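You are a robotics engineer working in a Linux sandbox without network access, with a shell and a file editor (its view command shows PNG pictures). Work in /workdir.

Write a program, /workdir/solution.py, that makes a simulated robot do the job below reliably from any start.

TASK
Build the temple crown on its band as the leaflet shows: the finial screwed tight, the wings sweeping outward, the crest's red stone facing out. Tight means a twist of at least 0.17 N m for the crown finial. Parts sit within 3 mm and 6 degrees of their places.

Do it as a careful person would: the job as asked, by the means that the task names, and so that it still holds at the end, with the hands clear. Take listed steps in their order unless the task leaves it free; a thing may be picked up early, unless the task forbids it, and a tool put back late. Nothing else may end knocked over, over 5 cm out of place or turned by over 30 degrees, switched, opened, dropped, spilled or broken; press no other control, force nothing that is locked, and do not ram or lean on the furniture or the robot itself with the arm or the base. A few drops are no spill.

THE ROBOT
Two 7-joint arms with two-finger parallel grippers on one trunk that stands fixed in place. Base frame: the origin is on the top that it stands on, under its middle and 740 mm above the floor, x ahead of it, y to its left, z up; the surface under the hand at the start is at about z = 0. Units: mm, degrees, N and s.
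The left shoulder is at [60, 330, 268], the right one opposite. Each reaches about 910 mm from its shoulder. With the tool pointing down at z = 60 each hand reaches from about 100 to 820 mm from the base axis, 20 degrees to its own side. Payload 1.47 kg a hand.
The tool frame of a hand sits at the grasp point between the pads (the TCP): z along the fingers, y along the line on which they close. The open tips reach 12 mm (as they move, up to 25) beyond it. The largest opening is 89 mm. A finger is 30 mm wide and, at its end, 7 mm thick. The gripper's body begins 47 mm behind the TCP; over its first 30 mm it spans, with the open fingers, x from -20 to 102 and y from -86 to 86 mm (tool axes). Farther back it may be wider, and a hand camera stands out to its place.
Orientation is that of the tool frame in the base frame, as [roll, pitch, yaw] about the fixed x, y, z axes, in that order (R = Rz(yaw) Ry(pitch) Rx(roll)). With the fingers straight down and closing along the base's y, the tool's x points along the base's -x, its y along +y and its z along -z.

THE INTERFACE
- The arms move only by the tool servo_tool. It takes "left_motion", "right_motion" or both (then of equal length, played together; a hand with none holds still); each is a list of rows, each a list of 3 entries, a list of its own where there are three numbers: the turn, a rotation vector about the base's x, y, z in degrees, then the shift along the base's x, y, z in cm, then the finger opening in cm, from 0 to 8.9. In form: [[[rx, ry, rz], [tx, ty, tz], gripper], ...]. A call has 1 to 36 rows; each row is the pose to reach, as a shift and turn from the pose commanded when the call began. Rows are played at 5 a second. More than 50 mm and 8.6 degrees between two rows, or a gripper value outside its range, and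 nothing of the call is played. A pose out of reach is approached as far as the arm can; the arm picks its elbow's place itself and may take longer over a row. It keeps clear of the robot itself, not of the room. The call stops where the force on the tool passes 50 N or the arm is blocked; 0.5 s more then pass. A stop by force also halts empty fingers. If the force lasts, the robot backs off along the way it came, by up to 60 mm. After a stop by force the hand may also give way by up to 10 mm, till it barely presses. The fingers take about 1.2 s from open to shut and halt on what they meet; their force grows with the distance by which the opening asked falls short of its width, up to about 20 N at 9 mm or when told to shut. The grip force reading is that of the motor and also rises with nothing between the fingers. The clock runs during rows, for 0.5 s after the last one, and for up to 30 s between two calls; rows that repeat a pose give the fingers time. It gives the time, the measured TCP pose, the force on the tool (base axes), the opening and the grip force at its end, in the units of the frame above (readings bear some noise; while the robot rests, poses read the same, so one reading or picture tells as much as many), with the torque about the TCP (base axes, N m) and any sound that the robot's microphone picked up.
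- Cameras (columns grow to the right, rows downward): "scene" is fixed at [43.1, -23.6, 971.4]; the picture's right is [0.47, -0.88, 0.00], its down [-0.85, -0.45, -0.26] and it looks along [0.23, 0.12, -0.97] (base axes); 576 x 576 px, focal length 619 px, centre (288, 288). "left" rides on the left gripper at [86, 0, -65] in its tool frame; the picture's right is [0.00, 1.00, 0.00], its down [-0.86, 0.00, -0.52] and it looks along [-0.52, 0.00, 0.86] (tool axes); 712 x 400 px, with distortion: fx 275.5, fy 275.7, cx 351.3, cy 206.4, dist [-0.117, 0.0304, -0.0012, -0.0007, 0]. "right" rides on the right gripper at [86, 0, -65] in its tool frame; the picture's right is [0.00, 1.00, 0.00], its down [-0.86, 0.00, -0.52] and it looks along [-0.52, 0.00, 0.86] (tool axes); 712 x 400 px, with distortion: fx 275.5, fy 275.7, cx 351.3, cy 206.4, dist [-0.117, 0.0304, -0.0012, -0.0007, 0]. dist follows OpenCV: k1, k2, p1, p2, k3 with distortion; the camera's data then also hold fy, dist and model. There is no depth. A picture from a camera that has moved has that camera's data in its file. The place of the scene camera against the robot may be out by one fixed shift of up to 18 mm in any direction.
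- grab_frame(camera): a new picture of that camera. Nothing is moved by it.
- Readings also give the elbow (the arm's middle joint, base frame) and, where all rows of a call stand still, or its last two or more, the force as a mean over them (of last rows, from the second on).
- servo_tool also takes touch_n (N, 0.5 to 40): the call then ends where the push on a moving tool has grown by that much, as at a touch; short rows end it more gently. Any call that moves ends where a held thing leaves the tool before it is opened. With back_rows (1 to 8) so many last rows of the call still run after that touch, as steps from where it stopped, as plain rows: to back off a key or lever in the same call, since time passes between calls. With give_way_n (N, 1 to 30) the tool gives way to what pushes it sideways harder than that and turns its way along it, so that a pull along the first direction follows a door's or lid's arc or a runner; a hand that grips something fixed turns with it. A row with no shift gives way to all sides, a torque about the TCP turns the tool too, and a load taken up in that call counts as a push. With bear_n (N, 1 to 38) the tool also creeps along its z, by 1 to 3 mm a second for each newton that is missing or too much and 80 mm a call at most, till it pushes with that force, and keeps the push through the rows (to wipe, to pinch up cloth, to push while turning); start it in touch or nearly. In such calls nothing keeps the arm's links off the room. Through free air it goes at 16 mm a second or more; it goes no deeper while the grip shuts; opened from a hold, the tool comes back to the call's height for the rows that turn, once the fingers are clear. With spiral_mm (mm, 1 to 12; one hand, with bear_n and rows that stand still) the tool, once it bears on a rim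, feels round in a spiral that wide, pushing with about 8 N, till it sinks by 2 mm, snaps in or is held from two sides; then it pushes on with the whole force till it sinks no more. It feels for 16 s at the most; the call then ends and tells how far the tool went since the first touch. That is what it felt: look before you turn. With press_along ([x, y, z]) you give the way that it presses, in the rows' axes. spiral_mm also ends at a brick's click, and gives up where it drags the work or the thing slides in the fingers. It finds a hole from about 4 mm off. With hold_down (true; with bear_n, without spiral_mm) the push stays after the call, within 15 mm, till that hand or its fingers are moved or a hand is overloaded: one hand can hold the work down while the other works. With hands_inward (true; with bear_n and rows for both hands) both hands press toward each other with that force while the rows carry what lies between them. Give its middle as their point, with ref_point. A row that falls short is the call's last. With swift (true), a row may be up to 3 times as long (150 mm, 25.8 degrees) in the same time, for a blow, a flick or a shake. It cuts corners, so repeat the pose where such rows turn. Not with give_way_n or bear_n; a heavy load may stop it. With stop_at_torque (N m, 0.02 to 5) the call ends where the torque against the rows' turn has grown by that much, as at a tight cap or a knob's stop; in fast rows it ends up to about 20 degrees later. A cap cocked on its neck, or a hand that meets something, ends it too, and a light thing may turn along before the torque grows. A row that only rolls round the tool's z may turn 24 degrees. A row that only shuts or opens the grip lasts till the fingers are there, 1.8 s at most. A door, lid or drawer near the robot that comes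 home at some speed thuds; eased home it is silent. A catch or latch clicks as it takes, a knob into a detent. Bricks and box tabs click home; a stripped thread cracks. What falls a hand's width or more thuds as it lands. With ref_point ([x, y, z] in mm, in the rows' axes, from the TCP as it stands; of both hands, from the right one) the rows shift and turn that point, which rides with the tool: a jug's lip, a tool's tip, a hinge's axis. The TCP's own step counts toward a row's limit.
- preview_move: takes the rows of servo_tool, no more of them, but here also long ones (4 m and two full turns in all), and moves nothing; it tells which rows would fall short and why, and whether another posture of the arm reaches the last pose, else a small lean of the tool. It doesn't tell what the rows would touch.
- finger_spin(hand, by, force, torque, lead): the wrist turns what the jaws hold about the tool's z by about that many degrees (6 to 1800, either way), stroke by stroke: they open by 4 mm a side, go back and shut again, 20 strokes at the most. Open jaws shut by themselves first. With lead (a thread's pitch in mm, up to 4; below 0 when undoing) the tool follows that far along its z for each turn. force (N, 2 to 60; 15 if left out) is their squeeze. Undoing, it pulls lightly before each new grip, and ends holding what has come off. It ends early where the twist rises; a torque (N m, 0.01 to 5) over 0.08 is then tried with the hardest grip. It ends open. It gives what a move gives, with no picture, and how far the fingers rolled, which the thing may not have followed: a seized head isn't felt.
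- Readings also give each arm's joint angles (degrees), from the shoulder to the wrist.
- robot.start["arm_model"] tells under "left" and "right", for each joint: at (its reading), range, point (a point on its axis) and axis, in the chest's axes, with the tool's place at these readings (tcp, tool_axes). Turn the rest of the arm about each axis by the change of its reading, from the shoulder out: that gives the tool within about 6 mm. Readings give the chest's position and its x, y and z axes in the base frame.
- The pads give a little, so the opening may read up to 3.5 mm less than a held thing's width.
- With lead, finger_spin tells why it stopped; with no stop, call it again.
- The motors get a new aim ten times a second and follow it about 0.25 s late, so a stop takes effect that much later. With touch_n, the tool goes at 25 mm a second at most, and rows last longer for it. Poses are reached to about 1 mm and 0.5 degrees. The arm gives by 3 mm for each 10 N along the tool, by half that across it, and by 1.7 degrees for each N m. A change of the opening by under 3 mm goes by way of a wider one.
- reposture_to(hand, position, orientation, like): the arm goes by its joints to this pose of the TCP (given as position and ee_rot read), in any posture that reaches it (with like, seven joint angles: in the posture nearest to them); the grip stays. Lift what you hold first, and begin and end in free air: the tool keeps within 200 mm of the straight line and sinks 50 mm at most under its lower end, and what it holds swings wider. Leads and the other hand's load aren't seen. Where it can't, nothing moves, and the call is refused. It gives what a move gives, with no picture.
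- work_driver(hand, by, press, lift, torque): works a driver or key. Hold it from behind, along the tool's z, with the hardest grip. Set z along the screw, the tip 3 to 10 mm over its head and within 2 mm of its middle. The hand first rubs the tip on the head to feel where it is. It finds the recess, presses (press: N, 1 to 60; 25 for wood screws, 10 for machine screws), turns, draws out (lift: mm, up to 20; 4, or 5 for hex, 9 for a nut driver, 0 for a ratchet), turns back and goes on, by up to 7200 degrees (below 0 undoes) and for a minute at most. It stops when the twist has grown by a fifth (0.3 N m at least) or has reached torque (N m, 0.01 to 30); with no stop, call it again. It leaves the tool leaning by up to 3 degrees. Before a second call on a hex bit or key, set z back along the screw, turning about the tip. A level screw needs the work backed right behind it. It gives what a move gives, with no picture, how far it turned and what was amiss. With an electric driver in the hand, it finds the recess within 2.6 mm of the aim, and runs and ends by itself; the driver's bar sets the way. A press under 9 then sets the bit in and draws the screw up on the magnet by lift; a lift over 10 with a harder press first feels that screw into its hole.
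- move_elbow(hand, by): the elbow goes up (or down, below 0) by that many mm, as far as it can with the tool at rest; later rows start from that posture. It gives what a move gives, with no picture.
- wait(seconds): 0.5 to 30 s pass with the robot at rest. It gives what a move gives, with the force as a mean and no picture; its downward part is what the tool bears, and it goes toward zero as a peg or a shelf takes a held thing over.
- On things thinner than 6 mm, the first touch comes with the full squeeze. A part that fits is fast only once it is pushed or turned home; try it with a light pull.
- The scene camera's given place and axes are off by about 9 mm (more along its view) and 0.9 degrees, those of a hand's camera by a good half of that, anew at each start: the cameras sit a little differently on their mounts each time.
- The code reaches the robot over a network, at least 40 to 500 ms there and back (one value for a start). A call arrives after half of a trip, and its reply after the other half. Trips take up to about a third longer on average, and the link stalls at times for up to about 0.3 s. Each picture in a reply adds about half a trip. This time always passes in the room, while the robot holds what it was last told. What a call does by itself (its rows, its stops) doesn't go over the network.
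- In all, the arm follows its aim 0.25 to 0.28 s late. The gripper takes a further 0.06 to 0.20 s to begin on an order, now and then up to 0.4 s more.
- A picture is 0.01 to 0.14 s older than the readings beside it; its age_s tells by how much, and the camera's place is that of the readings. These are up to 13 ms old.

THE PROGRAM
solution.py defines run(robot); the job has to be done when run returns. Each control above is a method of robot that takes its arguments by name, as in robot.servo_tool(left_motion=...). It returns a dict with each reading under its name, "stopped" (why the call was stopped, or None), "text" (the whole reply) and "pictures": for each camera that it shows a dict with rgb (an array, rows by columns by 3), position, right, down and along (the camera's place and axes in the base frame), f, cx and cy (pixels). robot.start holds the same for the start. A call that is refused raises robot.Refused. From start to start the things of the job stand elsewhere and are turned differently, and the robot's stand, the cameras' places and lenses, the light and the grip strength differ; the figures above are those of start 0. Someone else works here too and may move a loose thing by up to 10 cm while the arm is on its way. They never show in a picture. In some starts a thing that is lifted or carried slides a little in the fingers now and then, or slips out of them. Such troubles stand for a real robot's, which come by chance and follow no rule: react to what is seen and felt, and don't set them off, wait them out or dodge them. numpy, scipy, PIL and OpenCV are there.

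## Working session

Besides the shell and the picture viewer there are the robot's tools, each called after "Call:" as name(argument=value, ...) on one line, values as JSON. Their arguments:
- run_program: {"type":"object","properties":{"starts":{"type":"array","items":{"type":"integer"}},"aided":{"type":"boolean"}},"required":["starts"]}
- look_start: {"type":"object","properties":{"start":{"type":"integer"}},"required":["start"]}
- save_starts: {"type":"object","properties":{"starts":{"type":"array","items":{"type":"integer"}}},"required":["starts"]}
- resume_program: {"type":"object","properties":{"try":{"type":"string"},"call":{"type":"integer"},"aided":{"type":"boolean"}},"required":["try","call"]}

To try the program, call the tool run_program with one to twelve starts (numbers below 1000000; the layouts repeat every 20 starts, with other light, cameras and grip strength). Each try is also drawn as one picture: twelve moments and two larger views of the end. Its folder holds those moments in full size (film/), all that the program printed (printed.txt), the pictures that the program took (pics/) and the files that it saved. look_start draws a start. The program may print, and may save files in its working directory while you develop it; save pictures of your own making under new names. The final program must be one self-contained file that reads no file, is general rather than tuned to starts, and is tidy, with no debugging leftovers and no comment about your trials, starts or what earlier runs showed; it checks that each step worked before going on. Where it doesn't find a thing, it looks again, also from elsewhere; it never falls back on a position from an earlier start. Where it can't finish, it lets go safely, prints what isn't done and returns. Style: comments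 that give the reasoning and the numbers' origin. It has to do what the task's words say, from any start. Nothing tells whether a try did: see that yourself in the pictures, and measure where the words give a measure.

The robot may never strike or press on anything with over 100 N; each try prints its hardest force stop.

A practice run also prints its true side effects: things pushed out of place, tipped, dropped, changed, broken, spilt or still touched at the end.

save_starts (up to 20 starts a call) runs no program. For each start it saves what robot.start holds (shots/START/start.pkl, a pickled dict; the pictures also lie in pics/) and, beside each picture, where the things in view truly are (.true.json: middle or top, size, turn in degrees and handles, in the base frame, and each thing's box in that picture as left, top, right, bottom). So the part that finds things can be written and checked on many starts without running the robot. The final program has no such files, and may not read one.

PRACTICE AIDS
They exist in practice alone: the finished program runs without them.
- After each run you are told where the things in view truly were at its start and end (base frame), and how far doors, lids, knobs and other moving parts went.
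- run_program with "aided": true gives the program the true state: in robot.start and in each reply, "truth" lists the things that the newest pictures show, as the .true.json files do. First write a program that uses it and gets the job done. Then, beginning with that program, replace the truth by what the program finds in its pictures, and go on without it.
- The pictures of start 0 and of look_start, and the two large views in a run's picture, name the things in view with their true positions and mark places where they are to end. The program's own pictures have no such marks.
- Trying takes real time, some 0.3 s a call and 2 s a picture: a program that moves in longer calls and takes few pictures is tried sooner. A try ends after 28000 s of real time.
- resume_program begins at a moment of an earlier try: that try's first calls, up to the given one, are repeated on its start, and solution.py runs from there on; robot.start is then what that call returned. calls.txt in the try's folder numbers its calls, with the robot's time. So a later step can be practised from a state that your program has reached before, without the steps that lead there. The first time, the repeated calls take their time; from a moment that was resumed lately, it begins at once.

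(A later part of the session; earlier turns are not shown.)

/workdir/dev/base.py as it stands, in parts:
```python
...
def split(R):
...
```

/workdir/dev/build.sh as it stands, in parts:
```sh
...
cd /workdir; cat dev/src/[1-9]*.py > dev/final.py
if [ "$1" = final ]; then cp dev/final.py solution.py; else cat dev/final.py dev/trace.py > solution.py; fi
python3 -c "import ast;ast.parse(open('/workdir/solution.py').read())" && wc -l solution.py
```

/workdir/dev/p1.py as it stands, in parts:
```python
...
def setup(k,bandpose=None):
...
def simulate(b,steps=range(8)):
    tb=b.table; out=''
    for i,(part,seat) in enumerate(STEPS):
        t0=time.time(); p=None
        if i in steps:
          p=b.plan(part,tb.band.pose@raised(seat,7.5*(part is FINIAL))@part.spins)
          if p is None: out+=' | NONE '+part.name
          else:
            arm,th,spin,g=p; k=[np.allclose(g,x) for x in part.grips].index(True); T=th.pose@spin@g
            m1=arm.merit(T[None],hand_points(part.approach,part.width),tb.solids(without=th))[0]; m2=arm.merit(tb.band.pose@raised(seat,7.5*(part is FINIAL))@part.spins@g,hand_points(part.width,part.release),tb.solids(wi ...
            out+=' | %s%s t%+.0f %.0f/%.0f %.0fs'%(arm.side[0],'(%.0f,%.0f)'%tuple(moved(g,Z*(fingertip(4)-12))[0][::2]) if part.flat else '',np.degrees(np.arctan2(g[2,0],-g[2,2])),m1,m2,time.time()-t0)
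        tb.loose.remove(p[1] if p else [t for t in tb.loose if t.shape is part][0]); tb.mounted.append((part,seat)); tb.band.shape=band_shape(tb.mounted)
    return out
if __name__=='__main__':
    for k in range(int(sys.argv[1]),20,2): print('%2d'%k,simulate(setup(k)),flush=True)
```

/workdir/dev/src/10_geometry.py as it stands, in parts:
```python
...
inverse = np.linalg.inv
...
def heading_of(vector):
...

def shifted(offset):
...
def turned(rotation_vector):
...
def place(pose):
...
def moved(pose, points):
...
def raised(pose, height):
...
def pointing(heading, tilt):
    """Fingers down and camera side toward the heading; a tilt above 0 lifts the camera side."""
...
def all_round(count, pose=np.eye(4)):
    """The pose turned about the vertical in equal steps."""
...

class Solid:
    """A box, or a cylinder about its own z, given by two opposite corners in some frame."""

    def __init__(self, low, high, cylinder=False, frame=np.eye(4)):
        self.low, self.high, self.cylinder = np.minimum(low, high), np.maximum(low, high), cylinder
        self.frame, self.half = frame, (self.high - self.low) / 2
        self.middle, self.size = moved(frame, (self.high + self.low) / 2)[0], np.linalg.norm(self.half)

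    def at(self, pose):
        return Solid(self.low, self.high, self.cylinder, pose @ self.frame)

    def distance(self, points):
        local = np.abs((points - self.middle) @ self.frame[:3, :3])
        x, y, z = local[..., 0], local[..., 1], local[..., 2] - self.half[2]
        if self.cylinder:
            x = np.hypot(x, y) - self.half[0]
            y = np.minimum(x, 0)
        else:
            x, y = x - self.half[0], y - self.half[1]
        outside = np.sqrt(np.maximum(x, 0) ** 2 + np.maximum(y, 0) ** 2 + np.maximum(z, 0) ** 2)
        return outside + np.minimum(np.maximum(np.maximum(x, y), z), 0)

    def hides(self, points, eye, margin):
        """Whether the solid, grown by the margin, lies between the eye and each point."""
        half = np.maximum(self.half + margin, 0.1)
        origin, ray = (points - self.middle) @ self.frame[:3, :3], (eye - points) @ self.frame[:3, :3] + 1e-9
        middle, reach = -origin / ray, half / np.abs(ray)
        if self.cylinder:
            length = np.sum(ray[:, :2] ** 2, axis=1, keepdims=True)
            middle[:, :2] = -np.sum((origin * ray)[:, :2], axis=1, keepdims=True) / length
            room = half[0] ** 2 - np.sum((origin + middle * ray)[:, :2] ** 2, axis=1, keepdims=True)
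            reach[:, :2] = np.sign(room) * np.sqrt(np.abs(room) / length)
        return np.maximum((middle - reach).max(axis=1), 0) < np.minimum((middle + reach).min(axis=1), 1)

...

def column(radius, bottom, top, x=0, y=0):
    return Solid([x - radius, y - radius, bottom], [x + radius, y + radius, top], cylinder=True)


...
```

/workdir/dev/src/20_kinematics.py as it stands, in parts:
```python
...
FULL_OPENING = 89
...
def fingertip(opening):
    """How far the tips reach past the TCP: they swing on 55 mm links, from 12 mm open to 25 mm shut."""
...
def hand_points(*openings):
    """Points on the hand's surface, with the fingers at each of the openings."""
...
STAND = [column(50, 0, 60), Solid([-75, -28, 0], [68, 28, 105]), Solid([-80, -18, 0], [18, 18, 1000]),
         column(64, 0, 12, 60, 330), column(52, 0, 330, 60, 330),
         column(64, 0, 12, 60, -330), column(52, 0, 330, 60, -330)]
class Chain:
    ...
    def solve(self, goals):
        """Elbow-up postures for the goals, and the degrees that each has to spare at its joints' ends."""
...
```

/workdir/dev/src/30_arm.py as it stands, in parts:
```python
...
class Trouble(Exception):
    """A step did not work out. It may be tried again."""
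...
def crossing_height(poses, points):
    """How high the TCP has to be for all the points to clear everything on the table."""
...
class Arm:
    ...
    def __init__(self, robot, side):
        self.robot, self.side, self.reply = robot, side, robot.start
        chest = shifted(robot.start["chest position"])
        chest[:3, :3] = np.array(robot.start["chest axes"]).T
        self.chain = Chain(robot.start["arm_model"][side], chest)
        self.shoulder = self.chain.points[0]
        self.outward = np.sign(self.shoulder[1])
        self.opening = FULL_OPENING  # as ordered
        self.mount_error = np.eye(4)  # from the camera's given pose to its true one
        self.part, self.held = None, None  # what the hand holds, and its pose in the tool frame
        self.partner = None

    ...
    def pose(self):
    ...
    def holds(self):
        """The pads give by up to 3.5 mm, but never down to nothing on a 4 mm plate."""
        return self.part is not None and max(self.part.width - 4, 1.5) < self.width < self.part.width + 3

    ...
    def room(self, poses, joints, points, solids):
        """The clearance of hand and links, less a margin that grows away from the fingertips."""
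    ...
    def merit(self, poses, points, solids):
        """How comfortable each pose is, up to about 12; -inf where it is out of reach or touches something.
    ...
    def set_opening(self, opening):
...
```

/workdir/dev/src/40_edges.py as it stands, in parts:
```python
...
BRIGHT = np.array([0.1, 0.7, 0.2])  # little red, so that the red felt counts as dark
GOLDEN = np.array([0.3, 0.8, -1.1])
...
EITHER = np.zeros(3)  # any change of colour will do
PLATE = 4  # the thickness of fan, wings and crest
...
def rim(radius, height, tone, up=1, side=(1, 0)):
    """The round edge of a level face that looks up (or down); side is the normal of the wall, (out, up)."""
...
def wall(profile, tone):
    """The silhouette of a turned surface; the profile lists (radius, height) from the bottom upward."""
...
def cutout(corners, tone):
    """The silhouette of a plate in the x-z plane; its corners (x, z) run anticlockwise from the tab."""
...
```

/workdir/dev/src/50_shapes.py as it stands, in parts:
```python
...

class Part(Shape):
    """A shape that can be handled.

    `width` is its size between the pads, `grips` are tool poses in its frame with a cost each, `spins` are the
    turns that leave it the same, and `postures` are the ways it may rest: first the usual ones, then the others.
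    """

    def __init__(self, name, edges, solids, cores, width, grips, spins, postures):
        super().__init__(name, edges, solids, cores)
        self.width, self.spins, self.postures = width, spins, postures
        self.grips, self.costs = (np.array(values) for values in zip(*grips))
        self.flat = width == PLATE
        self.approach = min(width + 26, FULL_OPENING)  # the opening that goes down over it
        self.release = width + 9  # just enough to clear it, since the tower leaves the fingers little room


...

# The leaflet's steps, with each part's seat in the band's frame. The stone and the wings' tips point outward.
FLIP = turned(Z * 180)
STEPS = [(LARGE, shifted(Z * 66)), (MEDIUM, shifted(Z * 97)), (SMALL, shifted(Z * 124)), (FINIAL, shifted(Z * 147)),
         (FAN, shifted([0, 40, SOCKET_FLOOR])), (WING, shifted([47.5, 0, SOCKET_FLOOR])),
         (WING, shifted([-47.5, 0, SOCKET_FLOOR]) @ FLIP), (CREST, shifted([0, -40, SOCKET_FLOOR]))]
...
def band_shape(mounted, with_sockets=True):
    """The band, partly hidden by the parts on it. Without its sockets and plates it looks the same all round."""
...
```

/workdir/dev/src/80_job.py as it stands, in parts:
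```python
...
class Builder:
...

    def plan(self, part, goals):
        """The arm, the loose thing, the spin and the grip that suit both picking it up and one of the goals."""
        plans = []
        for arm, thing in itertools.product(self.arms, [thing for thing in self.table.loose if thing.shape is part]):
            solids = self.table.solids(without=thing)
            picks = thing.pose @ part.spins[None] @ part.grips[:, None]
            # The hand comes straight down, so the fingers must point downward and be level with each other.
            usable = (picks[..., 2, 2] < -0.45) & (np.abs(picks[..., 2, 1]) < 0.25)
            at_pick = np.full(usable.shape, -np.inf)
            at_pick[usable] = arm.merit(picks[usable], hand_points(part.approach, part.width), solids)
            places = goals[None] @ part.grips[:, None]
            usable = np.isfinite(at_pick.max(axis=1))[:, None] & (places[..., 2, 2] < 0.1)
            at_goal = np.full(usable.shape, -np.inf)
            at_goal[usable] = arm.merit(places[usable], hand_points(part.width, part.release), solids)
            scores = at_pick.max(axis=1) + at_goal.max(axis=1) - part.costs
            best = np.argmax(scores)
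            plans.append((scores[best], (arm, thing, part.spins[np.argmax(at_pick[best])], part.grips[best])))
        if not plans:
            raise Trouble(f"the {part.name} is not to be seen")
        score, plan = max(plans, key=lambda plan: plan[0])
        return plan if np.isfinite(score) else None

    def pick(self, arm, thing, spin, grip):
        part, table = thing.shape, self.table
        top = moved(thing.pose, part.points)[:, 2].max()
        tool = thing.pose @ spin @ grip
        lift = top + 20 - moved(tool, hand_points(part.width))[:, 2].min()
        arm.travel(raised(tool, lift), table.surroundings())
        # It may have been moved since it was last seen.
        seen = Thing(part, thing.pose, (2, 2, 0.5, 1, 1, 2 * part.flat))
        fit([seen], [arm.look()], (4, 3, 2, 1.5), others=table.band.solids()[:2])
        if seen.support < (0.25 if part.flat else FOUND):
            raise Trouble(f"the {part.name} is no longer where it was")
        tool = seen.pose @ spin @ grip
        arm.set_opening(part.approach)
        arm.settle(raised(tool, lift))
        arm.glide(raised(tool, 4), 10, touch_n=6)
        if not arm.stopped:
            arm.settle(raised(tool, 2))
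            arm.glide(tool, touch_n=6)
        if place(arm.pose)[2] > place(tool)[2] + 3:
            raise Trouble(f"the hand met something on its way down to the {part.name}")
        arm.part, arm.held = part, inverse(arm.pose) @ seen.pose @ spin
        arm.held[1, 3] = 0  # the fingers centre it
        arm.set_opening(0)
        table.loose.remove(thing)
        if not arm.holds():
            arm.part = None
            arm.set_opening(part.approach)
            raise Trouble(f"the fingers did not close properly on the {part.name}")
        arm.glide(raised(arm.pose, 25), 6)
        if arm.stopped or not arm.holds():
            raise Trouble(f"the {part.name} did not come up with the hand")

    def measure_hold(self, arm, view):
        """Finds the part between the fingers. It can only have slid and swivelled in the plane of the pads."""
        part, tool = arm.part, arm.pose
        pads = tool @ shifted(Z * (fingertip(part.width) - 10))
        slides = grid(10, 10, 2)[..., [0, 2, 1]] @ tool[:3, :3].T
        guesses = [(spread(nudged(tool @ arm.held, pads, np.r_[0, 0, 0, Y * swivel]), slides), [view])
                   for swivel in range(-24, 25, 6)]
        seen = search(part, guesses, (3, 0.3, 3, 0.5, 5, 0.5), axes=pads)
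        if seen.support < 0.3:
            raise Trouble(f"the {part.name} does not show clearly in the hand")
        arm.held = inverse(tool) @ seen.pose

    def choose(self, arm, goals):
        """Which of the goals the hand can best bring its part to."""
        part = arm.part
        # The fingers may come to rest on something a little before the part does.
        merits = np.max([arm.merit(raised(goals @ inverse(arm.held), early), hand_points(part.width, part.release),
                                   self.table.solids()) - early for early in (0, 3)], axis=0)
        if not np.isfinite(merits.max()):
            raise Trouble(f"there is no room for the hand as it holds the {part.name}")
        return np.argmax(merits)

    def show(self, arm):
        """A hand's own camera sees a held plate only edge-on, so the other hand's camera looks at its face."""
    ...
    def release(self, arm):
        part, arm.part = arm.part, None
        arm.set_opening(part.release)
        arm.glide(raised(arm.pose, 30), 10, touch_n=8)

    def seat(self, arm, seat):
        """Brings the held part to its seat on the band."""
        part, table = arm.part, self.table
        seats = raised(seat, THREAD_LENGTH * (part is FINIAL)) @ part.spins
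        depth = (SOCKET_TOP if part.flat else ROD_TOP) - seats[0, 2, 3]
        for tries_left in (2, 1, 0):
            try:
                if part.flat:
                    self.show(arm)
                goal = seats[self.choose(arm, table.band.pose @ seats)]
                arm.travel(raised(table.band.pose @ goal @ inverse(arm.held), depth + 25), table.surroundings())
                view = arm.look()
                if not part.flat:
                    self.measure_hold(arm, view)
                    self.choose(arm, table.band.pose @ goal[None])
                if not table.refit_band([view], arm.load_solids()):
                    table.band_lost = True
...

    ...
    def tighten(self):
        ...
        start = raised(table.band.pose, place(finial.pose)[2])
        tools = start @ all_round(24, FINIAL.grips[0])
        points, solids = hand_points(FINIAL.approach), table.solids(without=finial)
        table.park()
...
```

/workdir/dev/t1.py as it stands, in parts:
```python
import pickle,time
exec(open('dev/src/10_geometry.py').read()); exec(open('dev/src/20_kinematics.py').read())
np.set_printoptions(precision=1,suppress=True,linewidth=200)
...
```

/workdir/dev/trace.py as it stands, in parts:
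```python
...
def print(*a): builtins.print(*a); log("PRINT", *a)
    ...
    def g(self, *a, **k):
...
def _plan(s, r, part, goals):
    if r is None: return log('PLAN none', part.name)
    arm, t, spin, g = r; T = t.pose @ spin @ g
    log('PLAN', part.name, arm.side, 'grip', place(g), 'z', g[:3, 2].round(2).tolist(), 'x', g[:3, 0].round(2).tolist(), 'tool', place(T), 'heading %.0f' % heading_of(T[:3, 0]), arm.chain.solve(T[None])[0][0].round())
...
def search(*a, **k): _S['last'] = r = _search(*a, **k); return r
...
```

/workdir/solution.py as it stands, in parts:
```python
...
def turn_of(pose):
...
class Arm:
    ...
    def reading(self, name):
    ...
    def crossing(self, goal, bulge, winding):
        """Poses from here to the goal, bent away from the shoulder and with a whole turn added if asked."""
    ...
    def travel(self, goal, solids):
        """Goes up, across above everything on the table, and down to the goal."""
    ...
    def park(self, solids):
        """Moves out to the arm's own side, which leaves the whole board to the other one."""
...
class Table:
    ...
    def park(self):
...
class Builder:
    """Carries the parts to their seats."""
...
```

```bash
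cd /workdir; cp -r dev/src dev/src_v0; python3 - <<'E'
import re
p='dev/src/50_shapes.py'; s=open(p).read()
a=s.index('class Part(Shape):'); b=s.index('# The leaflet\'s steps')
s=s[:a]+'''class Grips:
    """Ways to hold a part that all find it equally wide: tool poses in its frame, each with a cost."""

    def __init__(self, width, poses_and_costs):
        self.width = width
        self.poses, self.costs = (np.array(values) for values in zip(*poses_and_costs))
        self.approach = min(width + 26, FULL_OPENING)  # the opening that goes down over it
        self.release = min(width + 9, FULL_OPENING)  # just enough to clear it: the tower leaves little room


class Part(Shape):
    """A shape that can be handled.

    `spins` are the turns that leave it the same; `postures` are the ways it may rest, the usual ones and the others.
    """

    def __init__(self, name, edges, solids, cores, grips, spins, postures, flat):
        super().__init__(name, edges, solids, cores)
        self.grips, self.spins, self.postures, self.flat = grips, spins, postures, flat


def grip_at(point, orientation, width, side, depth):
    """The tool pose that has the point `depth` behind the fingertips and `side` off the pads' middle."""
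    return shifted(point) @ orientation @ shifted([-side, 0, depth - fingertip(width)])


def round_part(name, edges, solids, cores, waist):
    """A turned part, held across its widest ring, `waist` above its foot."""
    width, height = 2 * solids[0].half[0], solids[-1].high[2]
    grips = []
    for tilt in (0, 15, -15, 30, -30, 40, -40, 50, -50, 60, -60, 75, -75, 90, -90):
        # The waist is as far inside both edges of the pad as leaves the pad's corner 2.5 mm above the foot.
        inset = (waist - 2.5) / (np.cos(np.radians(tilt)) + abs(np.sin(np.radians(tilt))))
        side = np.sign(tilt) * (inset - 16)
        grips.append((grip_at(Z * waist, pointing(0, tilt), width, side, inset), abs(tilt) / 12))
    # Held half-way between its foot and its side, a part that is upside down can be laid over.
    grips += [(grip_at(Z * (height - 18), pointing(0, tilt), width, 0, 6), 8) for tilt in (135, -135)]
    postures = [np.eye(4), turned(Y * 180)], [*all_round(6, turned(Y * 20)), *all_round(12, turned(Y * 90))]
    return Part(name, edges, solids, cores, [Grips(width, grips)], all_round(24), postures, flat=False)


def tier(name, profile):
    (base, _), (bulge, waist), (neck, shoulder), (top, height) = profile
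    edges = [rim(top, height, BRIGHT, side=(1, 0.4)), rim(3.2, height, -BRIGHT), wall(profile, EITHER),
             rim(base, 0, BRIGHT, up=-1)[::2], rim(3.2, 0, -BRIGHT, up=-1)]
    return round_part(name, edges, [column(bulge, 0, shoulder), column(neck, shoulder, height)], [], waist)


def slab(left, right, bottom, top):
    return Solid([left, -PLATE / 2, bottom], [right, PLATE / 2, top])


def face_grips(points):
    """Pads on a plate's faces, over one of the points (x, z). Over the tab it is least apt to swivel."""
    return Grips(PLATE, [(grip_at([x, 0, z], pointing(heading, tilt), PLATE, side, 11),
                          np.hypot(2 * x, z - 30) / 20 + abs(side) / 10 + abs(tilt) / 30)
                         for (x, z), heading, tilt, side
                         in itertools.product(points, (0, 180), range(-60, 61, 10), (-7, 0, 7))])


def edge_grips(width, x, z, skew=0):
    """Pads on a plate's edges, across the point (x, z), on a line that is turned by the skew."""
    return Grips(width, [(grip_at([x, 0, z], turned(Y * skew) @ pointing(heading, tilt), width, side, 10),
                          abs(side) / 10 + abs(tilt) / 20)
                         for heading, tilt, side in itertools.product((90, -90), range(-70, 71, 10), (-7, 0, 7))])


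def plate(name, corners, tab, tone, solids, grips):
    """A flat ornament on a 14 mm tab; `tab` is half its width."""
    edges = [cutout([(-tab, 0), (tab, 0), (tab, 14), *corners, (-tab, 14), (-tab, 0)], tone)]
    postures = all_round(4), [*all_round(24, turned(X * 90)), *all_round(24, turned(-X * 90))]
    return Part(name, edges, solids + [slab(-tab, tab, 0, 14)], [], grips, all_round(1), postures, flat=True)


LARGE = tier("large tier", [(28.2, 0), (29.2, 13), (26.3, 24.4), (24, 31)])
MEDIUM = tier("medium tier", [(22, 0), (23, 12.4), (20.4, 20.8), (18, 27)])
SMALL = tier("small tier", [(15.8, 0), (16.6, 10.4), (13.9, 17.6), (11.6, 23)])
FINIAL_BODY = [column(12.2, 0, 13), column(7.1, 13, 29)]
FINIAL_PROFILE = [(0, 0), (12.2, 0), (12.2, 13), (7.1, 16.8), (10, 25), (7, 30), (3.2, 36), (0.6, 42)]
FINIAL = round_part("finial", [wall(FINIAL_PROFILE, GOLDEN)], FINIAL_BODY + [column(10, 18, 30), column(5, 30, 42)],
                    FINIAL_BODY, 9)
FAN = plate("fan", [(40.8 * np.sin(a), 53.1 - 40.8 * np.cos(a)) for a in np.radians(np.linspace(17, 343, 45))], 9,
            EITHER, [column(40.8, -PLATE / 2, PLATE / 2).at(shifted(Z * 53.1) @ turned(X * 90))],
            [edge_grips(81.6, 0, 53.1)])
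# A wing sweeps toward its +x.
WING = plate("wing", [(10, 14), (16, 23.2), (20.8, 42), (23, 64.5), (3, 56), (-9, 42), (-12, 27), (-8.8, 14)], 6,
             GOLDEN, [slab(-12, 17, 14, 28), slab(-11, 22, 28, 48), slab(-3, 23, 48, 57), slab(8, 23, 57, 64)],
             [face_grips([(6, 40), (13, 50)])])
CREST_SIDE = [(9.8, 14), (16.8, 24), (19.2, 35.6), (14.4, 49.3)]
CREST = plate("crest", CREST_SIDE + [(0, 68.6)] + [(-x, z) for x, z in CREST_SIDE[::-1]], 6, GOLDEN,
              [slab(-19, 19, 14, 50), slab(-12, 12, 50, 59), slab(-5, 5, 59, 68)], [edge_grips(38.4, 0, 35.6)])
CREST_STONE = np.array([0, -2.5, 37])

'''+s[b:]
open(p,'w').write(s)

p='dev/src/30_arm.py'; s=open(p).read()
s=s.replace('''        self.part, self.held = None, None  # what the hand holds, and its pose in the tool frame
''','''        self.part = self.grips = self.held = None  # what the hand holds, how, and its pose in the tool frame
''').replace('max(self.part.width - 4, 1.5) < self.width < self.part.width + 3','max(self.grips.width - 4, 1.5) < self.width < self.grips.width + 3')
open(p,'w').write(s)

p='dev/src/80_job.py'; s=open(p).read()
a=s.index('    def plan('); b=s.index('    def pick(')
s=s[:a]+'''    def plan(self, part, goals):
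        """The arm, the loose thing, the spin and the grip that suit both picking it up and one of the goals."""
        plans, things = [], [thing for thing in self.table.loose if thing.shape is part]
        for arm, thing, grips in itertools.product(self.arms, things, part.grips):
            solids = self.table.solids(without=thing)
            picks = thing.pose @ part.spins[None] @ grips.poses[:, None]
            # The hand comes straight down, so the fingers must point downward and be level with each other.
            usable = (picks[..., 2, 2] < -0.45) & (np.abs(picks[..., 2, 1]) < 0.25)
            at_pick = np.full(usable.shape, -np.inf)
            at_pick[usable] = arm.merit(picks[usable], hand_points(grips.approach, grips.width), solids)
            places = goals[None] @ grips.poses[:, None]
            usable = np.isfinite(at_pick.max(axis=1))[:, None] & (places[..., 2, 2] < 0.1)
            at_goal = np.full(usable.shape, -np.inf)
            at_goal[usable] = arm.merit(places[usable], hand_points(grips.width, grips.release), solids)
            scores = at_pick.max(axis=1) + at_goal.max(axis=1) - grips.costs
            best = np.argmax(scores)
            plans.append((scores[best], (arm, thing, part.spins[np.argmax(at_pick[best])], grips, grips.poses[best])))
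        if not plans:
            raise Trouble(f"the {part.name} is not to be seen")
        score, plan = max(plans, key=lambda plan: plan[0])
        return plan if np.isfinite(score) else None

'''+s[b:]
s=s.replace('def pick(self, arm, thing, spin, grip):','def pick(self, arm, thing, spin, grips, grip):')
s=s.replace('lift = top + 20 - moved(tool, hand_points(part.width))','lift = top + 20 - moved(tool, hand_points(grips.width))')
s=s.replace('arm.set_opening(part.approach)','arm.set_opening(grips.approach)')
s=s.replace('arm.part, arm.held = part, inverse(arm.pose) @ seen.pose @ spin','arm.part, arm.grips, arm.held = part, grips, inverse(arm.pose) @ seen.pose @ spin')
s=s.replace('''        arm.held[1, 3] = 0  # the fingers centre it
''','''        arm.held[1, 3] = inverse(grip)[1, 3]  # the fingers centre it
''')
s=s.replace('fingertip(part.width) - 10','fingertip(arm.grips.width) - 10')
s=s.replace('''        part = arm.part
        # The fingers may come to rest on something a little before the part does.
        merits = np.max([arm.merit(raised(goals @ inverse(arm.held), early), hand_points(part.width, part.release),
                                   self.table.solids()) - early for early in (0, 3)], axis=0)
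        if not np.isfinite(merits.max()):
            raise Trouble(f"there is no room for the hand as it holds the {part.name}")''','''        tools, points = goals @ inverse(arm.held), hand_points(arm.grips.width, arm.grips.release)
        # The fingers may come to rest on something a little before the part does.
        merits = np.max([arm.merit(raised(tools, early), points, self.table.solids()) - early for early in (0, 3)], 0)
        if not np.isfinite(merits.max()):
            raise Trouble(f"there is no room for the hand as it holds the {arm.part.name}")''')
s=s.replace('''        part, arm.part = arm.part, None
        arm.set_opening(part.release)''','''        arm.part = None
        arm.set_opening(arm.grips.release)''')
s=s.replace('''                if part.flat:
                    self.show(arm)
                goal''','''                if arm.grips.width == PLATE:
                    self.show(arm)
                goal''').replace('''                if not part.flat:
                    self.measure_hold(arm, view)''','''                if arm.grips.width > PLATE:
                    self.measure_hold(arm, view)''')
s=s.replace('''        tools = start @ all_round(24, FINIAL.grips[0])
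        points, solids = hand_points(FINIAL.approach), table.solids(without=finial)''','''        grips = FINIAL.grips[0]
        tools = start @ all_round(24, grips.poses[0])
        points, solids = hand_points(grips.approach), table.solids(without=finial)''').replace('FINIAL.approach','grips.approach')
s=s.replace('''                if part.flat:
                    self.show(arm)
                    taken''','''                if part.flat:
                    taken''')
s=s.replace("seen = search(part, guesses, (3, 0.3, 3, 0.5, 5, 0.5), axes=pads)","seen = search(part, guesses, (3, 0.5, 3, 1.5, 5, 1.5), self.table.band.solids(), axes=pads)")
open(p,'w').write(s)

p='dev/p1.py'; s=open(p).read()
s=s.replace("arm,th,spin,g=p; k=[np.allclose(g,x) for x in part.grips].index(True); T=th.pose@spin@g","arm,th,spin,G,g=p; T=th.pose@spin@g").replace('part.approach,part.width','G.approach,G.width').replace('part.width,part.release','G.width,G.release')
s=s.replace("'(%.0f,%.0f)'%tuple(moved(g,Z*(fingertip(4)-12))[0][::2])","'(%.0f,%.0f,%.0f)h%.0f'%(*moved(g,Z*(fingertip(G.width)-11))[0],heading_of(g[:3,0]))")
s=s.replace("simulate(setup(k)),flush","simulate(setup(k),range(4,8)),flush")
open(p,'w').write(s)
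p='dev/trace.py'; s=open(p).read()
s=s.replace("arm, t, spin, g = r;","arm, t, spin, G, g = r;")
open(p,'w').write(s)
E
(python3 dev/p1.py 0 > /tmp/a.txt & python3 dev/p1.py 1 > /tmp/b.txt; wait); cat /tmp/a.txt /tmp/b.txt | sort -n
```

```text
 0  | l(-0,0,54)h90 t-20 12/12 1s | r(6,0,40)h0 t-10 9/12 4s | r(13,0,50)h180 t+60 8/12 2s | NONE crest
 1  | r(-0,0,54)h90 t-20 12/12 1s | r(6,0,40)h180 t+50 10/8 3s | r(6,0,40)h0 t-40 6/12 2s | NONE crest
 2  | r(-0,0,54)h90 t-20 12/12 1s | r(6,0,40)h180 t+50 10/11 3s | r(20,0,50)h0 t+0 6/11 1s | NONE crest
 3  | l(-0,0,54)h90 t-20 12/12 1s | l(6,0,40)h0 t-10 11/12 3s | r(6,0,40)h180 t+50 7/12 2s | r(-0,-4,30)h90 t+60 6/9 1s
 4  | l(-0,-6,56)h90 t-20 12/9 1s | r(20,0,50)h0 t+0 6/11 3s | r(6,0,40)h180 t+50 10/11 1s | NONE crest
 5  | r(-0,0,54)h90 t-20 12/12 1s | r(6,0,40)h180 t+50 10/10 2s | r(20,0,50)h0 t+0 6/7 1s | NONE crest
 6  | r(-0,0,54)h90 t-20 12/12 1s | r(6,0,40)h180 t+50 10/12 2s | r(6,0,40)h180 t+60 8/11 1s | NONE crest
 7  | r(-0,0,54)h90 t-20 12/12 1s | r(20,0,50)h0 t+0 6/10 2s | r(6,0,40)h180 t+50 10/10 1s | NONE crest
 8  | r(-0,0,54)h90 t-20 12/10 1s | l(6,0,40)h0 t-10 9/12 3s | r(13,0,50)h180 t+50 8/6 1s | NONE crest
 9  | r(-0,0,54)h90 t-20 12/12 1s | l(6,0,40)h0 t-10 9/12 3s | NONE wing | NONE crest
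10  | l(-0,0,54)h90 t-20 12/12 1s | l(6,0,40)h0 t-10 11/12 3s | r(6,0,40)h180 t+40 6/11 1s | r(-0,-4,30)h90 t+60 6/10 1s
11  | r(0,1,54)h90 t-40 12/12 1s | NONE wing | r(13,0,50)h0 t-30 7/12 1s | NONE crest
12  | l(-0,-6,56)h90 t-20 12/10 1s | r(6,0,40)h180 t+50 10/9 2s | r(6,0,40)h180 t+60 8/7 1s | NONE crest
13  | r(-0,0,54)h90 t-20 12/10 1s | l(6,0,40)h0 t-10 9/12 2s | NONE wing | NONE crest
14  | r(-0,0,54)h90 t-20 12/12 1s | r(6,0,40)h180 t+50 10/11 3s | r(6,0,40)h180 t+40 6/12 1s | NONE crest
15  | NONE fan | r(13,0,50)h180 t+50 10/8 2s | r(6,0,40)h0 t-40 6/12 2s | NONE crest
16  | r(-0,0,54)h90 t-20 12/12 1s | r(6,0,40)h180 t+50 10/10 2s | r(6,0,40)h180 t+60 8/11 2s | NONE crest
17  | r(-0,0,54)h90 t-20 12/11 0s | r(13,0,50)h0 t-30 11/12 2s | r(6,0,40)h180 t+50 10/7 1s | NONE crest
18  | l(-0,0,54)h90 t-20 12/12 1s | l(6,0,40)h0 t-10 11/12 3s | r(6,0,40)h180 t+50 7/11 1s | r(-0,-4,30)h90 t+60 6/10 1s
19  | r(-0,0,54)h90 t-20 12/8 0s | r(6,0,40)h180 t+40 11/11 2s | r(6,0,40)h180 t+50 8/12 1s | NONE crest
```

```bash
cd /workdir; cat > /tmp/g2.py <<'E'
exec(open('/workdir/dev/p1.py').read().split("if __name__")[0])
def why(arm,T,pts,solids):
    above=T.copy(); above[:,2,3]=crossing_height(T,pts)
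    (j,sp),(ja,spa)=arm.chain.solve(T),arm.chain.solve(above); body=STAND+arm.partner.solids()
    return np.minimum(sp,spa),arm.room(T,j,pts,solids),np.minimum(arm.room(T,j,pts[::3],body),arm.room(above,ja,pts[::3],body))
def upto(k,i):
    b=setup(k); tb=b.table
    for part,seat in STEPS[:i]:
        tb.loose.remove([t for t in tb.loose if t.shape is part][0]); tb.mounted.append((part,seat))
    tb.band.shape=band_shape(tb.mounted); return b
if __name__=='__main__':
  for k in (0,1,2,4):
    b=upto(k,7); tb=b.table; th=tb.loose[0]; print(k,place(th.pose),place(tb.band.pose),heading_of(tb.band.pose[:3,0]))
    for h in (90,-90):
      tilts=np.arange(-30,31,10); G=np.array([grip_at([0,0,35.6],pointing(h,t),38.4,0,10) for t in tilts])
      for arm in b.arms:
        r=why(arm,th.pose@G,hand_points(64,38),tb.solids(without=th)); print(' h',h,arm.side[0],'pick',' '.join('%d:%.0f/%.0f/%.0f'%x for x in zip(tilts,*r)))
      if k==0:
       for side in (-10,0,10):
        G=np.array([grip_at([0,0,35.6],pointing(h,t),38.4,side,10) for t in tilts])
        r=why(arm,tb.band.pose@STEPS[7][1]@G,hand_points(47,38),tb.solids(without=th)); print('   goal side',side,' '.join('%d:%.1f'%x for x in zip(tilts,r[1])))
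E
python3 /tmp/g2.py
```

```text
0 [ 195. -150.   14.] [300.  64.   0.] 149.0
 h 90 l pick -30:73/6/16 -20:68/8/8 -10:63/11/1 0:59/13/-4 10:57/11/-5 20:57/8/-5 30:55/6/-5
 h 90 r pick -30:24/6/60 -20:17/8/50 -10:10/11/27 0:4/13/-5 10:-1/11/-30 20:-4/8/-45 30:-4/6/-46
   goal side -10 -30:-9.4 -20:-9.3 -10:-8.1 0:-8.0 10:-7.2 20:-7.4 30:-4.2
   goal side 0 -30:-7.2 -20:-8.2 -10:-6.7 0:-6.0 10:-2.1 20:-5.0 30:-1.5
   goal side 10 -30:-7.6 -20:-9.5 -10:-9.1 0:-4.0 10:-6.3 20:-1.6 30:-4.0
 h -90 l pick -30:58/6/-5 -20:57/8/-5 -10:57/11/-5 0:59/13/-4 10:57/11/1 20:47/8/8 30:40/6/15
 h -90 r pick -30:-4/6/-46 -20:-4/8/-45 -10:-1/11/-30 0:4/13/-5 10:10/11/27 20:17/8/50 30:16/6/60
   goal side -10 -30:5.4 -20:6.4 -10:-2.0 0:-4.4 10:-7.7 20:-9.5 30:-7.6
   goal side 0 -30:-1.5 -20:-1.2 -10:-1.9 0:-6.0 10:-6.7 20:-8.2 30:-7.2
   goal side 10 -30:-4.2 -20:-7.4 -10:-7.1 0:-8.0 10:-8.1 20:-9.3 30:-9.4
1 [ 195. -250.   14.] [245. -37.   0.] -80.0
 h 90 l pick -30:72/6/-17 -20:77/8/-28 -10:81/11/-42 0:83/13/-44 10:82/11/-64 20:75/8/-73 30:64/6/-67
 h 90 r pick -30:16/6/46 -20:8/8/14 -10:-0/11/-27 0:-9/13/-52 10:-22/11/-94 20:-16/8/-92 30:-26/6/-91
 h -90 l pick -30:82/6/-67 -20:81/8/-73 -10:79/11/-64 0:72/13/-42 10:62/11/-44 20:55/8/-40 30:49/6/-44
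 h -90 r pick -30:-26/6/-91 -20:-16/8/-92 -10:-22/11/-94 0:-9/13/-52 10:-0/11/-27 20:8/8/14 30:6/6/43
2 [ 195. -250.   14.] [207. -38.   0.] -59.99999999999999
 h 90 l pick -30:72/6/-17 -20:77/8/-28 -10:81/11/-42 0:83/13/-44 10:82/11/-64 20:75/8/-73 30:63/6/-67
 h 90 r pick -30:16/6/46 -20:8/8/14 -10:-0/11/-27 0:-9/13/-52 10:-22/11/-94 20:-16/8/-92 30:-26/6/-91
 h -90 l pick -30:82/6/-67 -20:81/8/-73 -10:79/11/-64 0:72/13/-42 10:62/11/-44 20:55/8/-40 30:49/6/-44
 h -90 r pick -30:-26/6/-91 -20:-16/8/-92 -10:-22/11/-94 0:-9/13/-52 10:-0/11/-27 20:8/8/14 30:6/6/43
4 [ 195. -250.   14.] [198. -62.   0.] 123.00000000000001
 h 90 l pick -30:72/6/-17 -20:77/8/-28 -10:81/11/-42 0:83/13/-44 10:82/11/-64 20:75/8/-73 30:63/6/-67
 h 90 r pick -30:16/6/46 -20:8/8/14 -10:-0/11/-28 0:-9/13/-52 10:-22/11/-94 20:-16/8/-92 30:-26/6/-91
 h -90 l pick -30:82/6/-67 -20:81/8/-73 -10:79/11/-64 0:72/13/-42 10:62/11/-44 20:55/8/-40 30:49/6/-44
 h -90 r pick -30:-26/6/-91 -20:-16/8/-92 -10:-22/11/-94 0:-9/13/-52 10:-0/11/-28 20:8/8/14 30:6/6/43
```

```bash
cd /workdir; python3 - <<'E'
p='dev/src/10_geometry.py'; s=open(p).read()
a=s.index('class Solid:'); b=s.index('    def hides(')
s=s[:a]+'''class Solid:
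    """A box, or a cylinder about its own z, given by two opposite corners in some frame.

    A cylinder's radius may shrink by `taper` toward its top, which counts for distances only.
    """

    def __init__(self, low, high, cylinder=False, frame=np.eye(4), taper=0):
        self.low, self.high, self.cylinder = np.minimum(low, high), np.maximum(low, high), cylinder
        self.frame, self.taper, self.half = frame, taper, (self.high - self.low) / 2
        self.middle, self.size = moved(frame, (self.high + self.low) / 2)[0], np.linalg.norm(self.half)

    def at(self, pose):
        return Solid(self.low, self.high, self.cylinder, pose @ self.frame, self.taper)

    def distance(self, points):
        x, y, z = np.moveaxis((points - self.middle) @ self.frame[:3, :3], -1, 0)
        if self.cylinder:
            x = np.hypot(x, y) - self.half[0] + self.taper * np.clip(0.5 + z / self.half[2] / 2, 0, 1)
            y = np.minimum(x, 0)
        else:
            x, y = np.abs(x) - self.half[0], np.abs(y) - self.half[1]
        z = np.abs(z) - self.half[2]
        outside = np.sqrt(np.maximum(x, 0) ** 2 + np.maximum(y, 0) ** 2 + np.maximum(z, 0) ** 2)
        return outside + np.minimum(np.maximum(np.maximum(x, y), z), 0)

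'''+s[b:]
s=s.replace('''def column(radius, bottom, top, x=0, y=0):
    return Solid([x - radius, y - radius, bottom], [x + radius, y + radius, top], cylinder=True)''','''def column(radius, bottom, top, x=0, y=0, taper=0):
    return Solid([x - radius, y - radius, bottom], [x + radius, y + radius, top], cylinder=True, taper=taper)''')
open(p,'w').write(s)
p='dev/src/50_shapes.py'; s=open(p).read()
s=s.replace('(base, _), (bulge, waist), (neck, shoulder), (top, height) = profile','(base, _), (bulge, waist), _, (top, height) = profile')
s=s.replace("return round_part(name, edges, [column(bulge, 0, shoulder), column(neck, shoulder, height)], [], waist)","solids = [column(bulge, 0, waist), column(bulge, waist, height, taper=bulge - top - 0.5)]\n    return round_part(name, edges, solids, [], waist)")
s=s.replace("self.release = min(width + 9, FULL_OPENING)  # just enough to clear it: the tower leaves little room","# The tower leaves a finger hardly any room behind a plate's face.\n        self.release = min(width + (5 if width == PLATE else 9), FULL_OPENING)")
s=s.replace("[edge_grips(81.6, 0, 53.1)]","[edge_grips(81.6, 0, 53.1), face_grips([(-20, 74), (20, 74)])]")
s=s.replace("[edge_grips(38.4, 0, 35.6)]","\n              [face_grips([(-11, 48), (-7, 53), (7, 53), (11, 48)]), edge_grips(38.4, 0, 35.6)]").replace("68)], \n","68)],\n")
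s=s.replace("PLATE, side, 11),","PLATE, side, 10),")
open(p,'w').write(s)
for p in ('dev/src/80_job.py','dev/p1.py'):
    s=open(p).read()
    s=s.replace('hand_points(grips.width, grips.release)','hand_points(grips.width)').replace('hand_points(arm.grips.width, arm.grips.release)','hand_points(arm.grips.width)').replace('G.width,G.release','G.width')
    open(p,'w').write(s)
E
(python3 dev/p1.py 0 > /tmp/a.txt & python3 dev/p1.py 1 > /tmp/b.txt; wait); cat /tmp/a.txt /tmp/b.txt | sort -n
cat > /tmp/g3.py <<'E'
exec(open('/tmp/g2.py').read().split("if __name__=='__main__':\n  for")[0])
for k,i in ((9,6),(11,5),(13,6)):
    b=upto(k,i); tb=b.table; print(k,place(tb.band.pose),heading_of(tb.band.pose[:3,0]))
    for h in (0,180):
      tilts=np.arange(-60,61,10); G=np.array([grip_at([13,0,50],pointing(h,t),4,0,10) for t in tilts]); m=G[:,0,2]<0.1; G=G[m]; tilts=tilts[m]
      for arm in b.arms:
        for th in [t for t in tb.loose if t.shape is WING][:1]:
          r=why(arm,th.pose@G,hand_points(30,4),tb.solids(without=th)); print(' h',h,arm.side[0],'pick',' '.join('%d:%.0f/%.0f/%.0f'%x for x in zip(tilts,*r)))
        r=why(arm,tb.band.pose@STEPS[i][1]@G,hand_points(4),tb.solids(without=th)); print('       goal',' '.join('%d:%.0f/%.0f/%.0f'%x for x in zip(tilts,*r)))
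E
python3 /tmp/g3.py
```

```text
 0  | l(-0,0,54)h90 t-20 12/12 3s | r(6,0,41)h0 t-10 9/12 3s | r(14,-0,50)h180 t+60 8/12 1s | r(-8,-0,54)h180 t-30 12/8 2s
 1  | r(-0,0,54)h90 t-20 12/12 2s | r(7,-0,41)h180 t+50 10/8 2s | r(7,0,41)h0 t-40 6/12 1s | r(-8,-0,54)h180 t-40 11/8 2s
 2  | r(-0,0,54)h90 t-20 12/12 2s | r(7,-0,41)h180 t+50 10/11 2s | r(20,0,51)h0 t+0 6/11 1s | r(-8,-0,54)h180 t-30 8/6 2s
 3  | l(-0,0,54)h90 t-20 12/12 2s | l(6,0,41)h0 t-10 11/12 3s | r(7,-0,41)h180 t+50 7/12 1s | r(-8,-0,54)h180 t-30 12/8 2s
 4  | l(-0,-6,56)h90 t-20 12/9 2s | r(20,0,51)h0 t+0 6/11 2s | r(7,-0,41)h180 t+50 10/11 1s | r(-2,0,58)h0 t+40 9/7 2s
 5  | r(-0,0,54)h90 t-20 12/12 3s | r(7,-0,41)h180 t+50 10/10 2s | r(20,0,51)h0 t+0 6/7 1s | NONE crest
 6  | r(-0,0,54)h90 t-20 12/12 3s | r(7,-0,41)h180 t+50 10/12 2s | r(7,-0,40)h180 t+60 8/11 1s | r(-8,-0,54)h180 t-40 11/8 2s
 7  | r(-0,0,54)h90 t-20 12/12 2s | r(20,0,51)h0 t+0 6/10 2s | r(7,-0,41)h180 t+50 10/10 1s | r(-8,-0,54)h180 t-40 11/8 2s
 8  | r(-0,0,54)h90 t-20 12/10 2s | l(6,0,41)h0 t-10 9/12 2s | r(14,-0,51)h180 t+50 8/6 1s | l(-8,-0,54)h180 t-30 10/6 2s
 9  | r(-0,0,54)h90 t-20 12/12 2s | l(6,0,41)h0 t-10 9/12 2s | NONE wing | r(-8,-0,54)h180 t-30 11/8 2s
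10  | l(-0,0,54)h90 t-20 12/12 2s | l(6,0,41)h0 t-10 11/12 3s | r(7,-0,41)h180 t+40 6/11 1s | r(-8,-0,54)h180 t-30 12/8 3s
11  | r(0,1,54)h90 t-40 12/12 2s | NONE wing | r(14,0,51)h0 t-30 7/12 1s | NONE crest
12  | l(-0,-6,56)h90 t-20 12/10 2s | r(7,-0,41)h180 t+50 10/9 2s | r(7,-0,40)h180 t+60 8/7 2s | r(-8,0,54)h0 t+30 8/6 2s
13  | r(-0,0,54)h90 t-20 12/11 2s | l(6,0,41)h0 t-10 9/12 3s | NONE wing | r(-8,0,54)h0 t+30 10/3 2s
14  | r(-0,0,54)h90 t-20 12/12 2s | r(7,-0,41)h180 t+50 10/11 2s | r(7,-0,41)h180 t+40 6/12 1s | r(-8,-0,54)h180 t-40 11/8 1s
15  | r(-20,-0,75)h180 t-30 12/12 2s | r(7,-0,41)h180 t+50 10/7 2s | r(7,0,41)h0 t-40 6/12 1s | NONE crest
16  | r(-0,0,54)h90 t-20 12/12 2s | r(7,-0,41)h180 t+50 10/10 2s | r(7,-0,40)h180 t+60 8/11 1s | r(-8,-0,54)h180 t-40 11/8 1s
17  | r(-0,0,54)h90 t-20 12/11 2s | r(14,0,51)h0 t-30 11/12 2s | r(7,-0,41)h180 t+50 10/7 1s | r(8,-0,54)h180 t+40 7/7 1s
18  | l(-0,0,54)h90 t-20 12/12 2s | l(6,0,41)h0 t-10 11/12 2s | r(7,-0,41)h180 t+50 7/11 1s | r(-8,-0,54)h180 t-30 12/8 2s
19  | l(-20,-0,75)h180 t-20 12/12 2s | r(7,-0,41)h180 t+40 11/11 2s | r(7,-0,41)h180 t+50 8/12 1s | r(-8,0,54)h0 t+40 8/8 2s
9 [272.  46.   0.] -5.0
 h 0 l pick -60:-151/-31/-71 -50:-123/-29/-60 -40:-91/-10/-46 -30:-60/12/-34 -20:-27/24/-17 -10:48/26/-13 0:74/26/-14
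       goal -60:19/18/-5 -50:17/19/3 -40:16/17/11 -30:15/17/13 -20:17/16/30 -10:19/13/52 0:24/-2/60
 h 0 r pick -60:19/-31/60 -50:14/-29/38 -40:9/-10/24 -30:6/12/3 -20:3/24/-10 -10:3/26/-11 0:5/26/-2
       goal -60:45/18/-67 -50:43/19/-43 -40:41/17/-12 -30:40/17/13 -20:39/16/30 -10:40/13/52 0:42/-2/60
 h 180 l pick 0:15/26/-10 10:13/26/-14 20:-27/24/-17 30:-60/21/-34 40:-91/19/-46 50:-118/18/-60 60:-142/5/-71
       goal 0:24/-2/60 10:19/-5/60 20:17/-2/50 30:15/11/44 40:16/17/20 50:17/19/3 60:19/18/-5
 h 180 r pick 0:5/26/-2 10:3/26/-11 20:3/24/-10 30:6/21/3 40:9/19/24 50:14/18/38 60:11/5/60
       goal 0:42/-2/60 10:40/-5/60 20:39/-2/47 30:40/11/18 40:41/17/-12 50:34/19/-41 60:27/18/-63
11 [ 167. -112.    0.] -105.00000000000001
 h 0 l pick -60:-115/-12/-60 -50:-87/-0/-55 -40:-54/1/-41 -30:-23/1/-19 -20:49/12/-10 -10:74/26/-1 0:82/26/2
       goal -60:-51/18/-91 -50:-23/19/-87 -40:48/17/-94 -30:70/17/-91 -20:85/16/-57 -10:75/13/-44 0:64/-2/-36
 h 0 r pick -60:14/-12/42 -50:10/-0/24 -40:6/1/9 -30:4/1/-6 -20:3/12/-9 -10:5/26/-1 0:9/26/17
       goal -60:-25/18/-94 -50:-41/19/-79 -40:-32/-1/-74 -30:-21/-46/-93 -20:-20/16/-83 -10:-7/13/-43 0:1/-2/-9
 h 180 l pick 0:17/26/7 10:14/26/0 20:12/24/-4 30:-23/19/-19 40:-54/13/-41 50:-82/1/-55 60:-106/-0/-60
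       goal 0:20/-2/-5 10:16/-5/-29 20:14/-2/-57 30:13/11/-91 40:13/17/-94 50:-17/19/-82 60:-42/18/-91
 h 180 r pick 0:9/26/17 10:5/26/-1 20:3/24/-9 30:4/19/-6 40:6/13/9 50:10/1/24 60:12/-0/42
       goal 0:1/-2/-9 10:-7/-5/-43 20:-20/-2/-83 30:-21/-46/-93 40:-32/-1/-74 50:-41/19/-79 60:-25/18/-94
13 [184. -17.   0.] 15.999999999999996
 h 0 l pick -60:-151/-31/-71 -50:-123/-29/-60 -40:-91/-10/-46 -30:-60/12/-34 -20:-27/24/-17 -10:48/26/-13 0:74/26/-14
       goal -60:55/18/-71 -50:50/19/-62 -40:46/17/-61 -30:42/17/-57 -20:38/16/-24 -10:36/13/8 0:34/-2/18
 h 0 r pick -60:19/-31/60 -50:14/-29/38 -40:9/-10/24 -30:6/12/2 -20:3/24/-10 -10:3/26/-11 0:5/26/-2
       goal -60:20/18/-9 -50:18/19/-11 -40:16/17/-12 -30:15/17/-12 -20:16/16/-3 -10:18/13/18 0:21/-2/18
 h 180 l pick 0:15/26/-10 10:13/26/-14 20:-27/24/-17 30:-60/21/-34 40:-91/19/-46 50:-119/18/-60 60:-142/5/-71
       goal 0:34/-2/40 10:36/-5/8 20:38/-2/-24 30:41/11/-57 40:33/17/-61 50:27/19/-62 60:23/18/-71
 h 180 r pick 0:5/26/-2 10:3/26/-11 20:3/24/-10 30:6/21/2 40:9/19/24 50:14/18/38 60:11/5/60
       goal 0:21/-2/40 10:18/-5/21 20:16/-2/-3 30:15/11/-12 40:16/17/-12 50:18/19/-7 60:20/18/-12
```

```bash
cd /workdir; grep -n -i "preview" -r dev/*.py | head; grep -i -h "fall short\|posture" runs/01[23]*/printed.txt | head -12 | cut -c1-700; cat runs/013_start3/calls.txt | head -20
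```

```text
dev/e1.py:10:    print(robot.preview_move(right_motion=[[[0,0,0],[-30,10,-25],8.9]])['text'])
dev/e3.py:12:    print(robot.preview_move(right_motion=[[[0,0,0],[0,10,-10],8.9],[[0,0,-90],[0,10,-10],8.9]]))
dev/s2.py:8:        t=time.time(); q=robot.preview_move(left_motion=rows); print(time.time()-t,{k:v for k,v in q.items() if k!='pictures'})
0.4033472537994385 {'stopped': None, 'text': 'left hand would fall short: row 3, 4 (row 3: the arm would meet the other arm; short by 5.0 mm and 14.0 degrees; another posture of the arm reaches the last pose)', 'left hand would fall short': 'row 3, 4 (row 3: the arm would meet the other arm; short by 5.0 mm and 14.0 degrees; another posture of the arm reaches the last pose)', 'truth': [{'name': 'bedded crown band', 'centre': [167.0, -112.0, 85.0], 'size': [150.0, 150.0, 146.0], 'yaw': -105.0, 'tilt': 0, 'foot_top_z': [12.0, 158.0]}, {'name': 'large crown tier', 'centre': [350.0, -127.0, 28.0], 'size': [56.0, 56.0, 31.0], 'yaw': 7.0, 'tilt': 0, 'foot_top_z': [12.0, 43.0]}, {'name': 'medium cr
0.2689347267150879 {'stopped': None, 'text': 'left hand would fall short: row 3, 4 (row 3: joint 7 at its end (1 is at the shoulder); short by 7.0 mm and 16.0 degrees; another posture of the arm reaches the last pose)', 'left hand would fall short': 'row 3, 4 (row 3: joint 7 at its end (1 is at the shoulder); short by 7.0 mm and 16.0 degrees; another posture of the arm reaches the last pose)', 'truth': [{'name': 'bedded crown band', 'centre': [167.0, -112.0, 85.0], 'size': [150.0, 150.0, 146.0], 'yaw': -105.0, 'tilt': 0, 'foot_top_z': [12.0, 158.0]}, {'name': 'large crown tier', 'centre': [350.0, -127.0, 28.0], 'size': [56.0, 56.0, 31.0], 'yaw': 7.0, 'tilt': 0, 'foot_top_z': [12.0, 43.0]}, {
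1 7.6 s servo_tool
2 8.9 s move_elbow
3 16.9 s servo_tool
4 18.6 s servo_tool
5 19.7 s servo_tool
6 19.8 s grab_frame
7 23.5 s servo_tool
8 24.6 s servo_tool
9 24.7 s grab_frame
10 28.3 s servo_tool
11 29.4 s servo_tool
12 29.6 s grab_frame
13 32.2 s servo_tool
14 33.3 s servo_tool
15 33.4 s grab_frame
16 37.1 s servo_tool
17 38.1 s servo_tool
18 38.3 s grab_frame
19 41.9 s servo_tool
20 43.0 s servo_tool
```

```bash
cd /workdir; cat > dev/x1.py <<'E'

import pickle
def run(robot):
    b=Builder(robot); left,right=b.arms
    left.park([]); right.park([]); right.travel(shifted([390,-200,300])@pointing(20,0),[])
    rng=np.random.default_rng(1); N=4000
    P=np.array([shifted([rng.uniform(90,300),rng.uniform(-400,150),rng.uniform(40,170)])@pointing(rng.uniform(-180,180),rng.uniform(-60,60)) for _ in range(N)])
    j,sp=right.chain.solve(P); pts=hand_points(20)[::3]; body=STAND+left.solids()
    lee=np.concatenate([right.room(P[k:k+200],j[k:k+200],pts,body) for k in range(0,N,200)])
    idx=[k for k in range(N) if abs(j[k,6])<160 and -45<lee[k] and sp[k]>-8 and (lee[k]<20 or sp[k]<8)][:450]
    out=[]; o=right.pose
    for k in idx:
        g=P[k]; above=g.copy(); above[2,3]=crossing_height(g[None],pts)[0]
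        for wind in (0,360,-360):
            path=right.crossing(above,40,wind); jj,_=right.chain.solve(path)
            if abs(np.unwrap(np.r_[right.reading("joint angles")[6],jj[:,6]],period=360)[-1])<180: break
        path=list(path[::-1][::4][::-1])+[g]
        rows=[[turn_of(p@inverse(o)).tolist(),((place(p)-place(o))/10).tolist(),2.0] for p in path]
        try: t=robot.preview_move(right_motion=rows)['text']
        except robot.Refused as e: t='REFUSED '+str(e)
        out.append((g,len(rows),t))
    pickle.dump(dict(out=out,start={k:v for k,v in robot.start.items() if k!='pictures'},reply={k:v for k,v in left.reply.items() if k!='pictures'}),open('probe.pkl','wb'))
E
cat dev/src/[1-9]*.py dev/x1.py > solution.py
```

```text
(no output)
```

Call:
run_program(starts=[11], aided=true)

```text
start 11: the program ran to its end; ended at 60 s after 455 calls; force stops 0; side effects: none; picture: runs/014_start11/film.png
truly, at the start (base frame, mm): bedded crown band middle [167.0, -112.0, 85.0], turned -105.0 degrees; large crown tier middle [350.0, -127.0, 28.0], turned 7.0 degrees; medium crown tier middle [124.0, 46.0, 14.0], turned -126.0 degrees; small crown tier middle [177.0, 173.0, 24.0], turned -9.0 degrees; round crown fan middle [355.0, -250.0, 60.0], turned -90.0 degrees; leaf crest middle [195.0, -250.0, 48.0], turned -90.0 degrees; crown wing middle [275.0, -205.0, 46.0], turned -90.0 degrees; crown wing middle [275.0, -305.0, 46.0], turned -90.0 degrees; crown finial middle [398.0, 241.0, 33.0], turned -104.0 degrees; red work board middle [320.0, -50.0, 13.0], turned -90.0 degrees; crown leaflet middle [608.0, -37.0, 133.0], turned -88.0 degrees; folded blue t-shirt middle [346.0, -536.0, 29.0], turned -89.0 degrees; folded blue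 t-shirt middle [359.0, -534.0, 9.0], turned -91.0 degrees
truly, at the end (base frame, mm): bedded crown band middle [167.0, -112.0, 85.0], turned -105.0 degrees; large crown tier middle [350.0, -127.0, 28.0], turned 7.0 degrees; medium crown tier middle [124.0, 46.0, 14.0], turned -126.0 degrees; small crown tier middle [177.0, 173.0, 24.0], turned -9.0 degrees; round crown fan middle [355.0, -250.0, 60.0], turned -90.0 degrees; leaf crest middle [195.0, -250.0, 48.0], turned -90.0 degrees; crown wing middle [275.0, -205.0, 46.0], turned -90.0 degrees; crown wing middle [275.0, -305.0, 46.0], turned -90.0 degrees; crown finial middle [398.0, 241.0, 33.0], turned -104.0 degrees; wooden cloth tray middle [355.0, 595.0, 10.0], turned 0.0 degrees; red work board middle [320.0, -50.0, 13.0], turned -90.0 degrees; crown leaflet middle [608.0, -37.0, 133.0], turned -88.0 degrees; blue work t-shirt middle [299.0, 391.0, 50.0]; folded blue t-shirt middle [346.0, -536.0, 29.0], turned -89.0 degrees; washing basket middle [385.0, 394.0, 30.0], turned -90.0 degrees; folded blue t-shirt middle [359.0, -534.0, 9.0], turned -91.0 degrees
```

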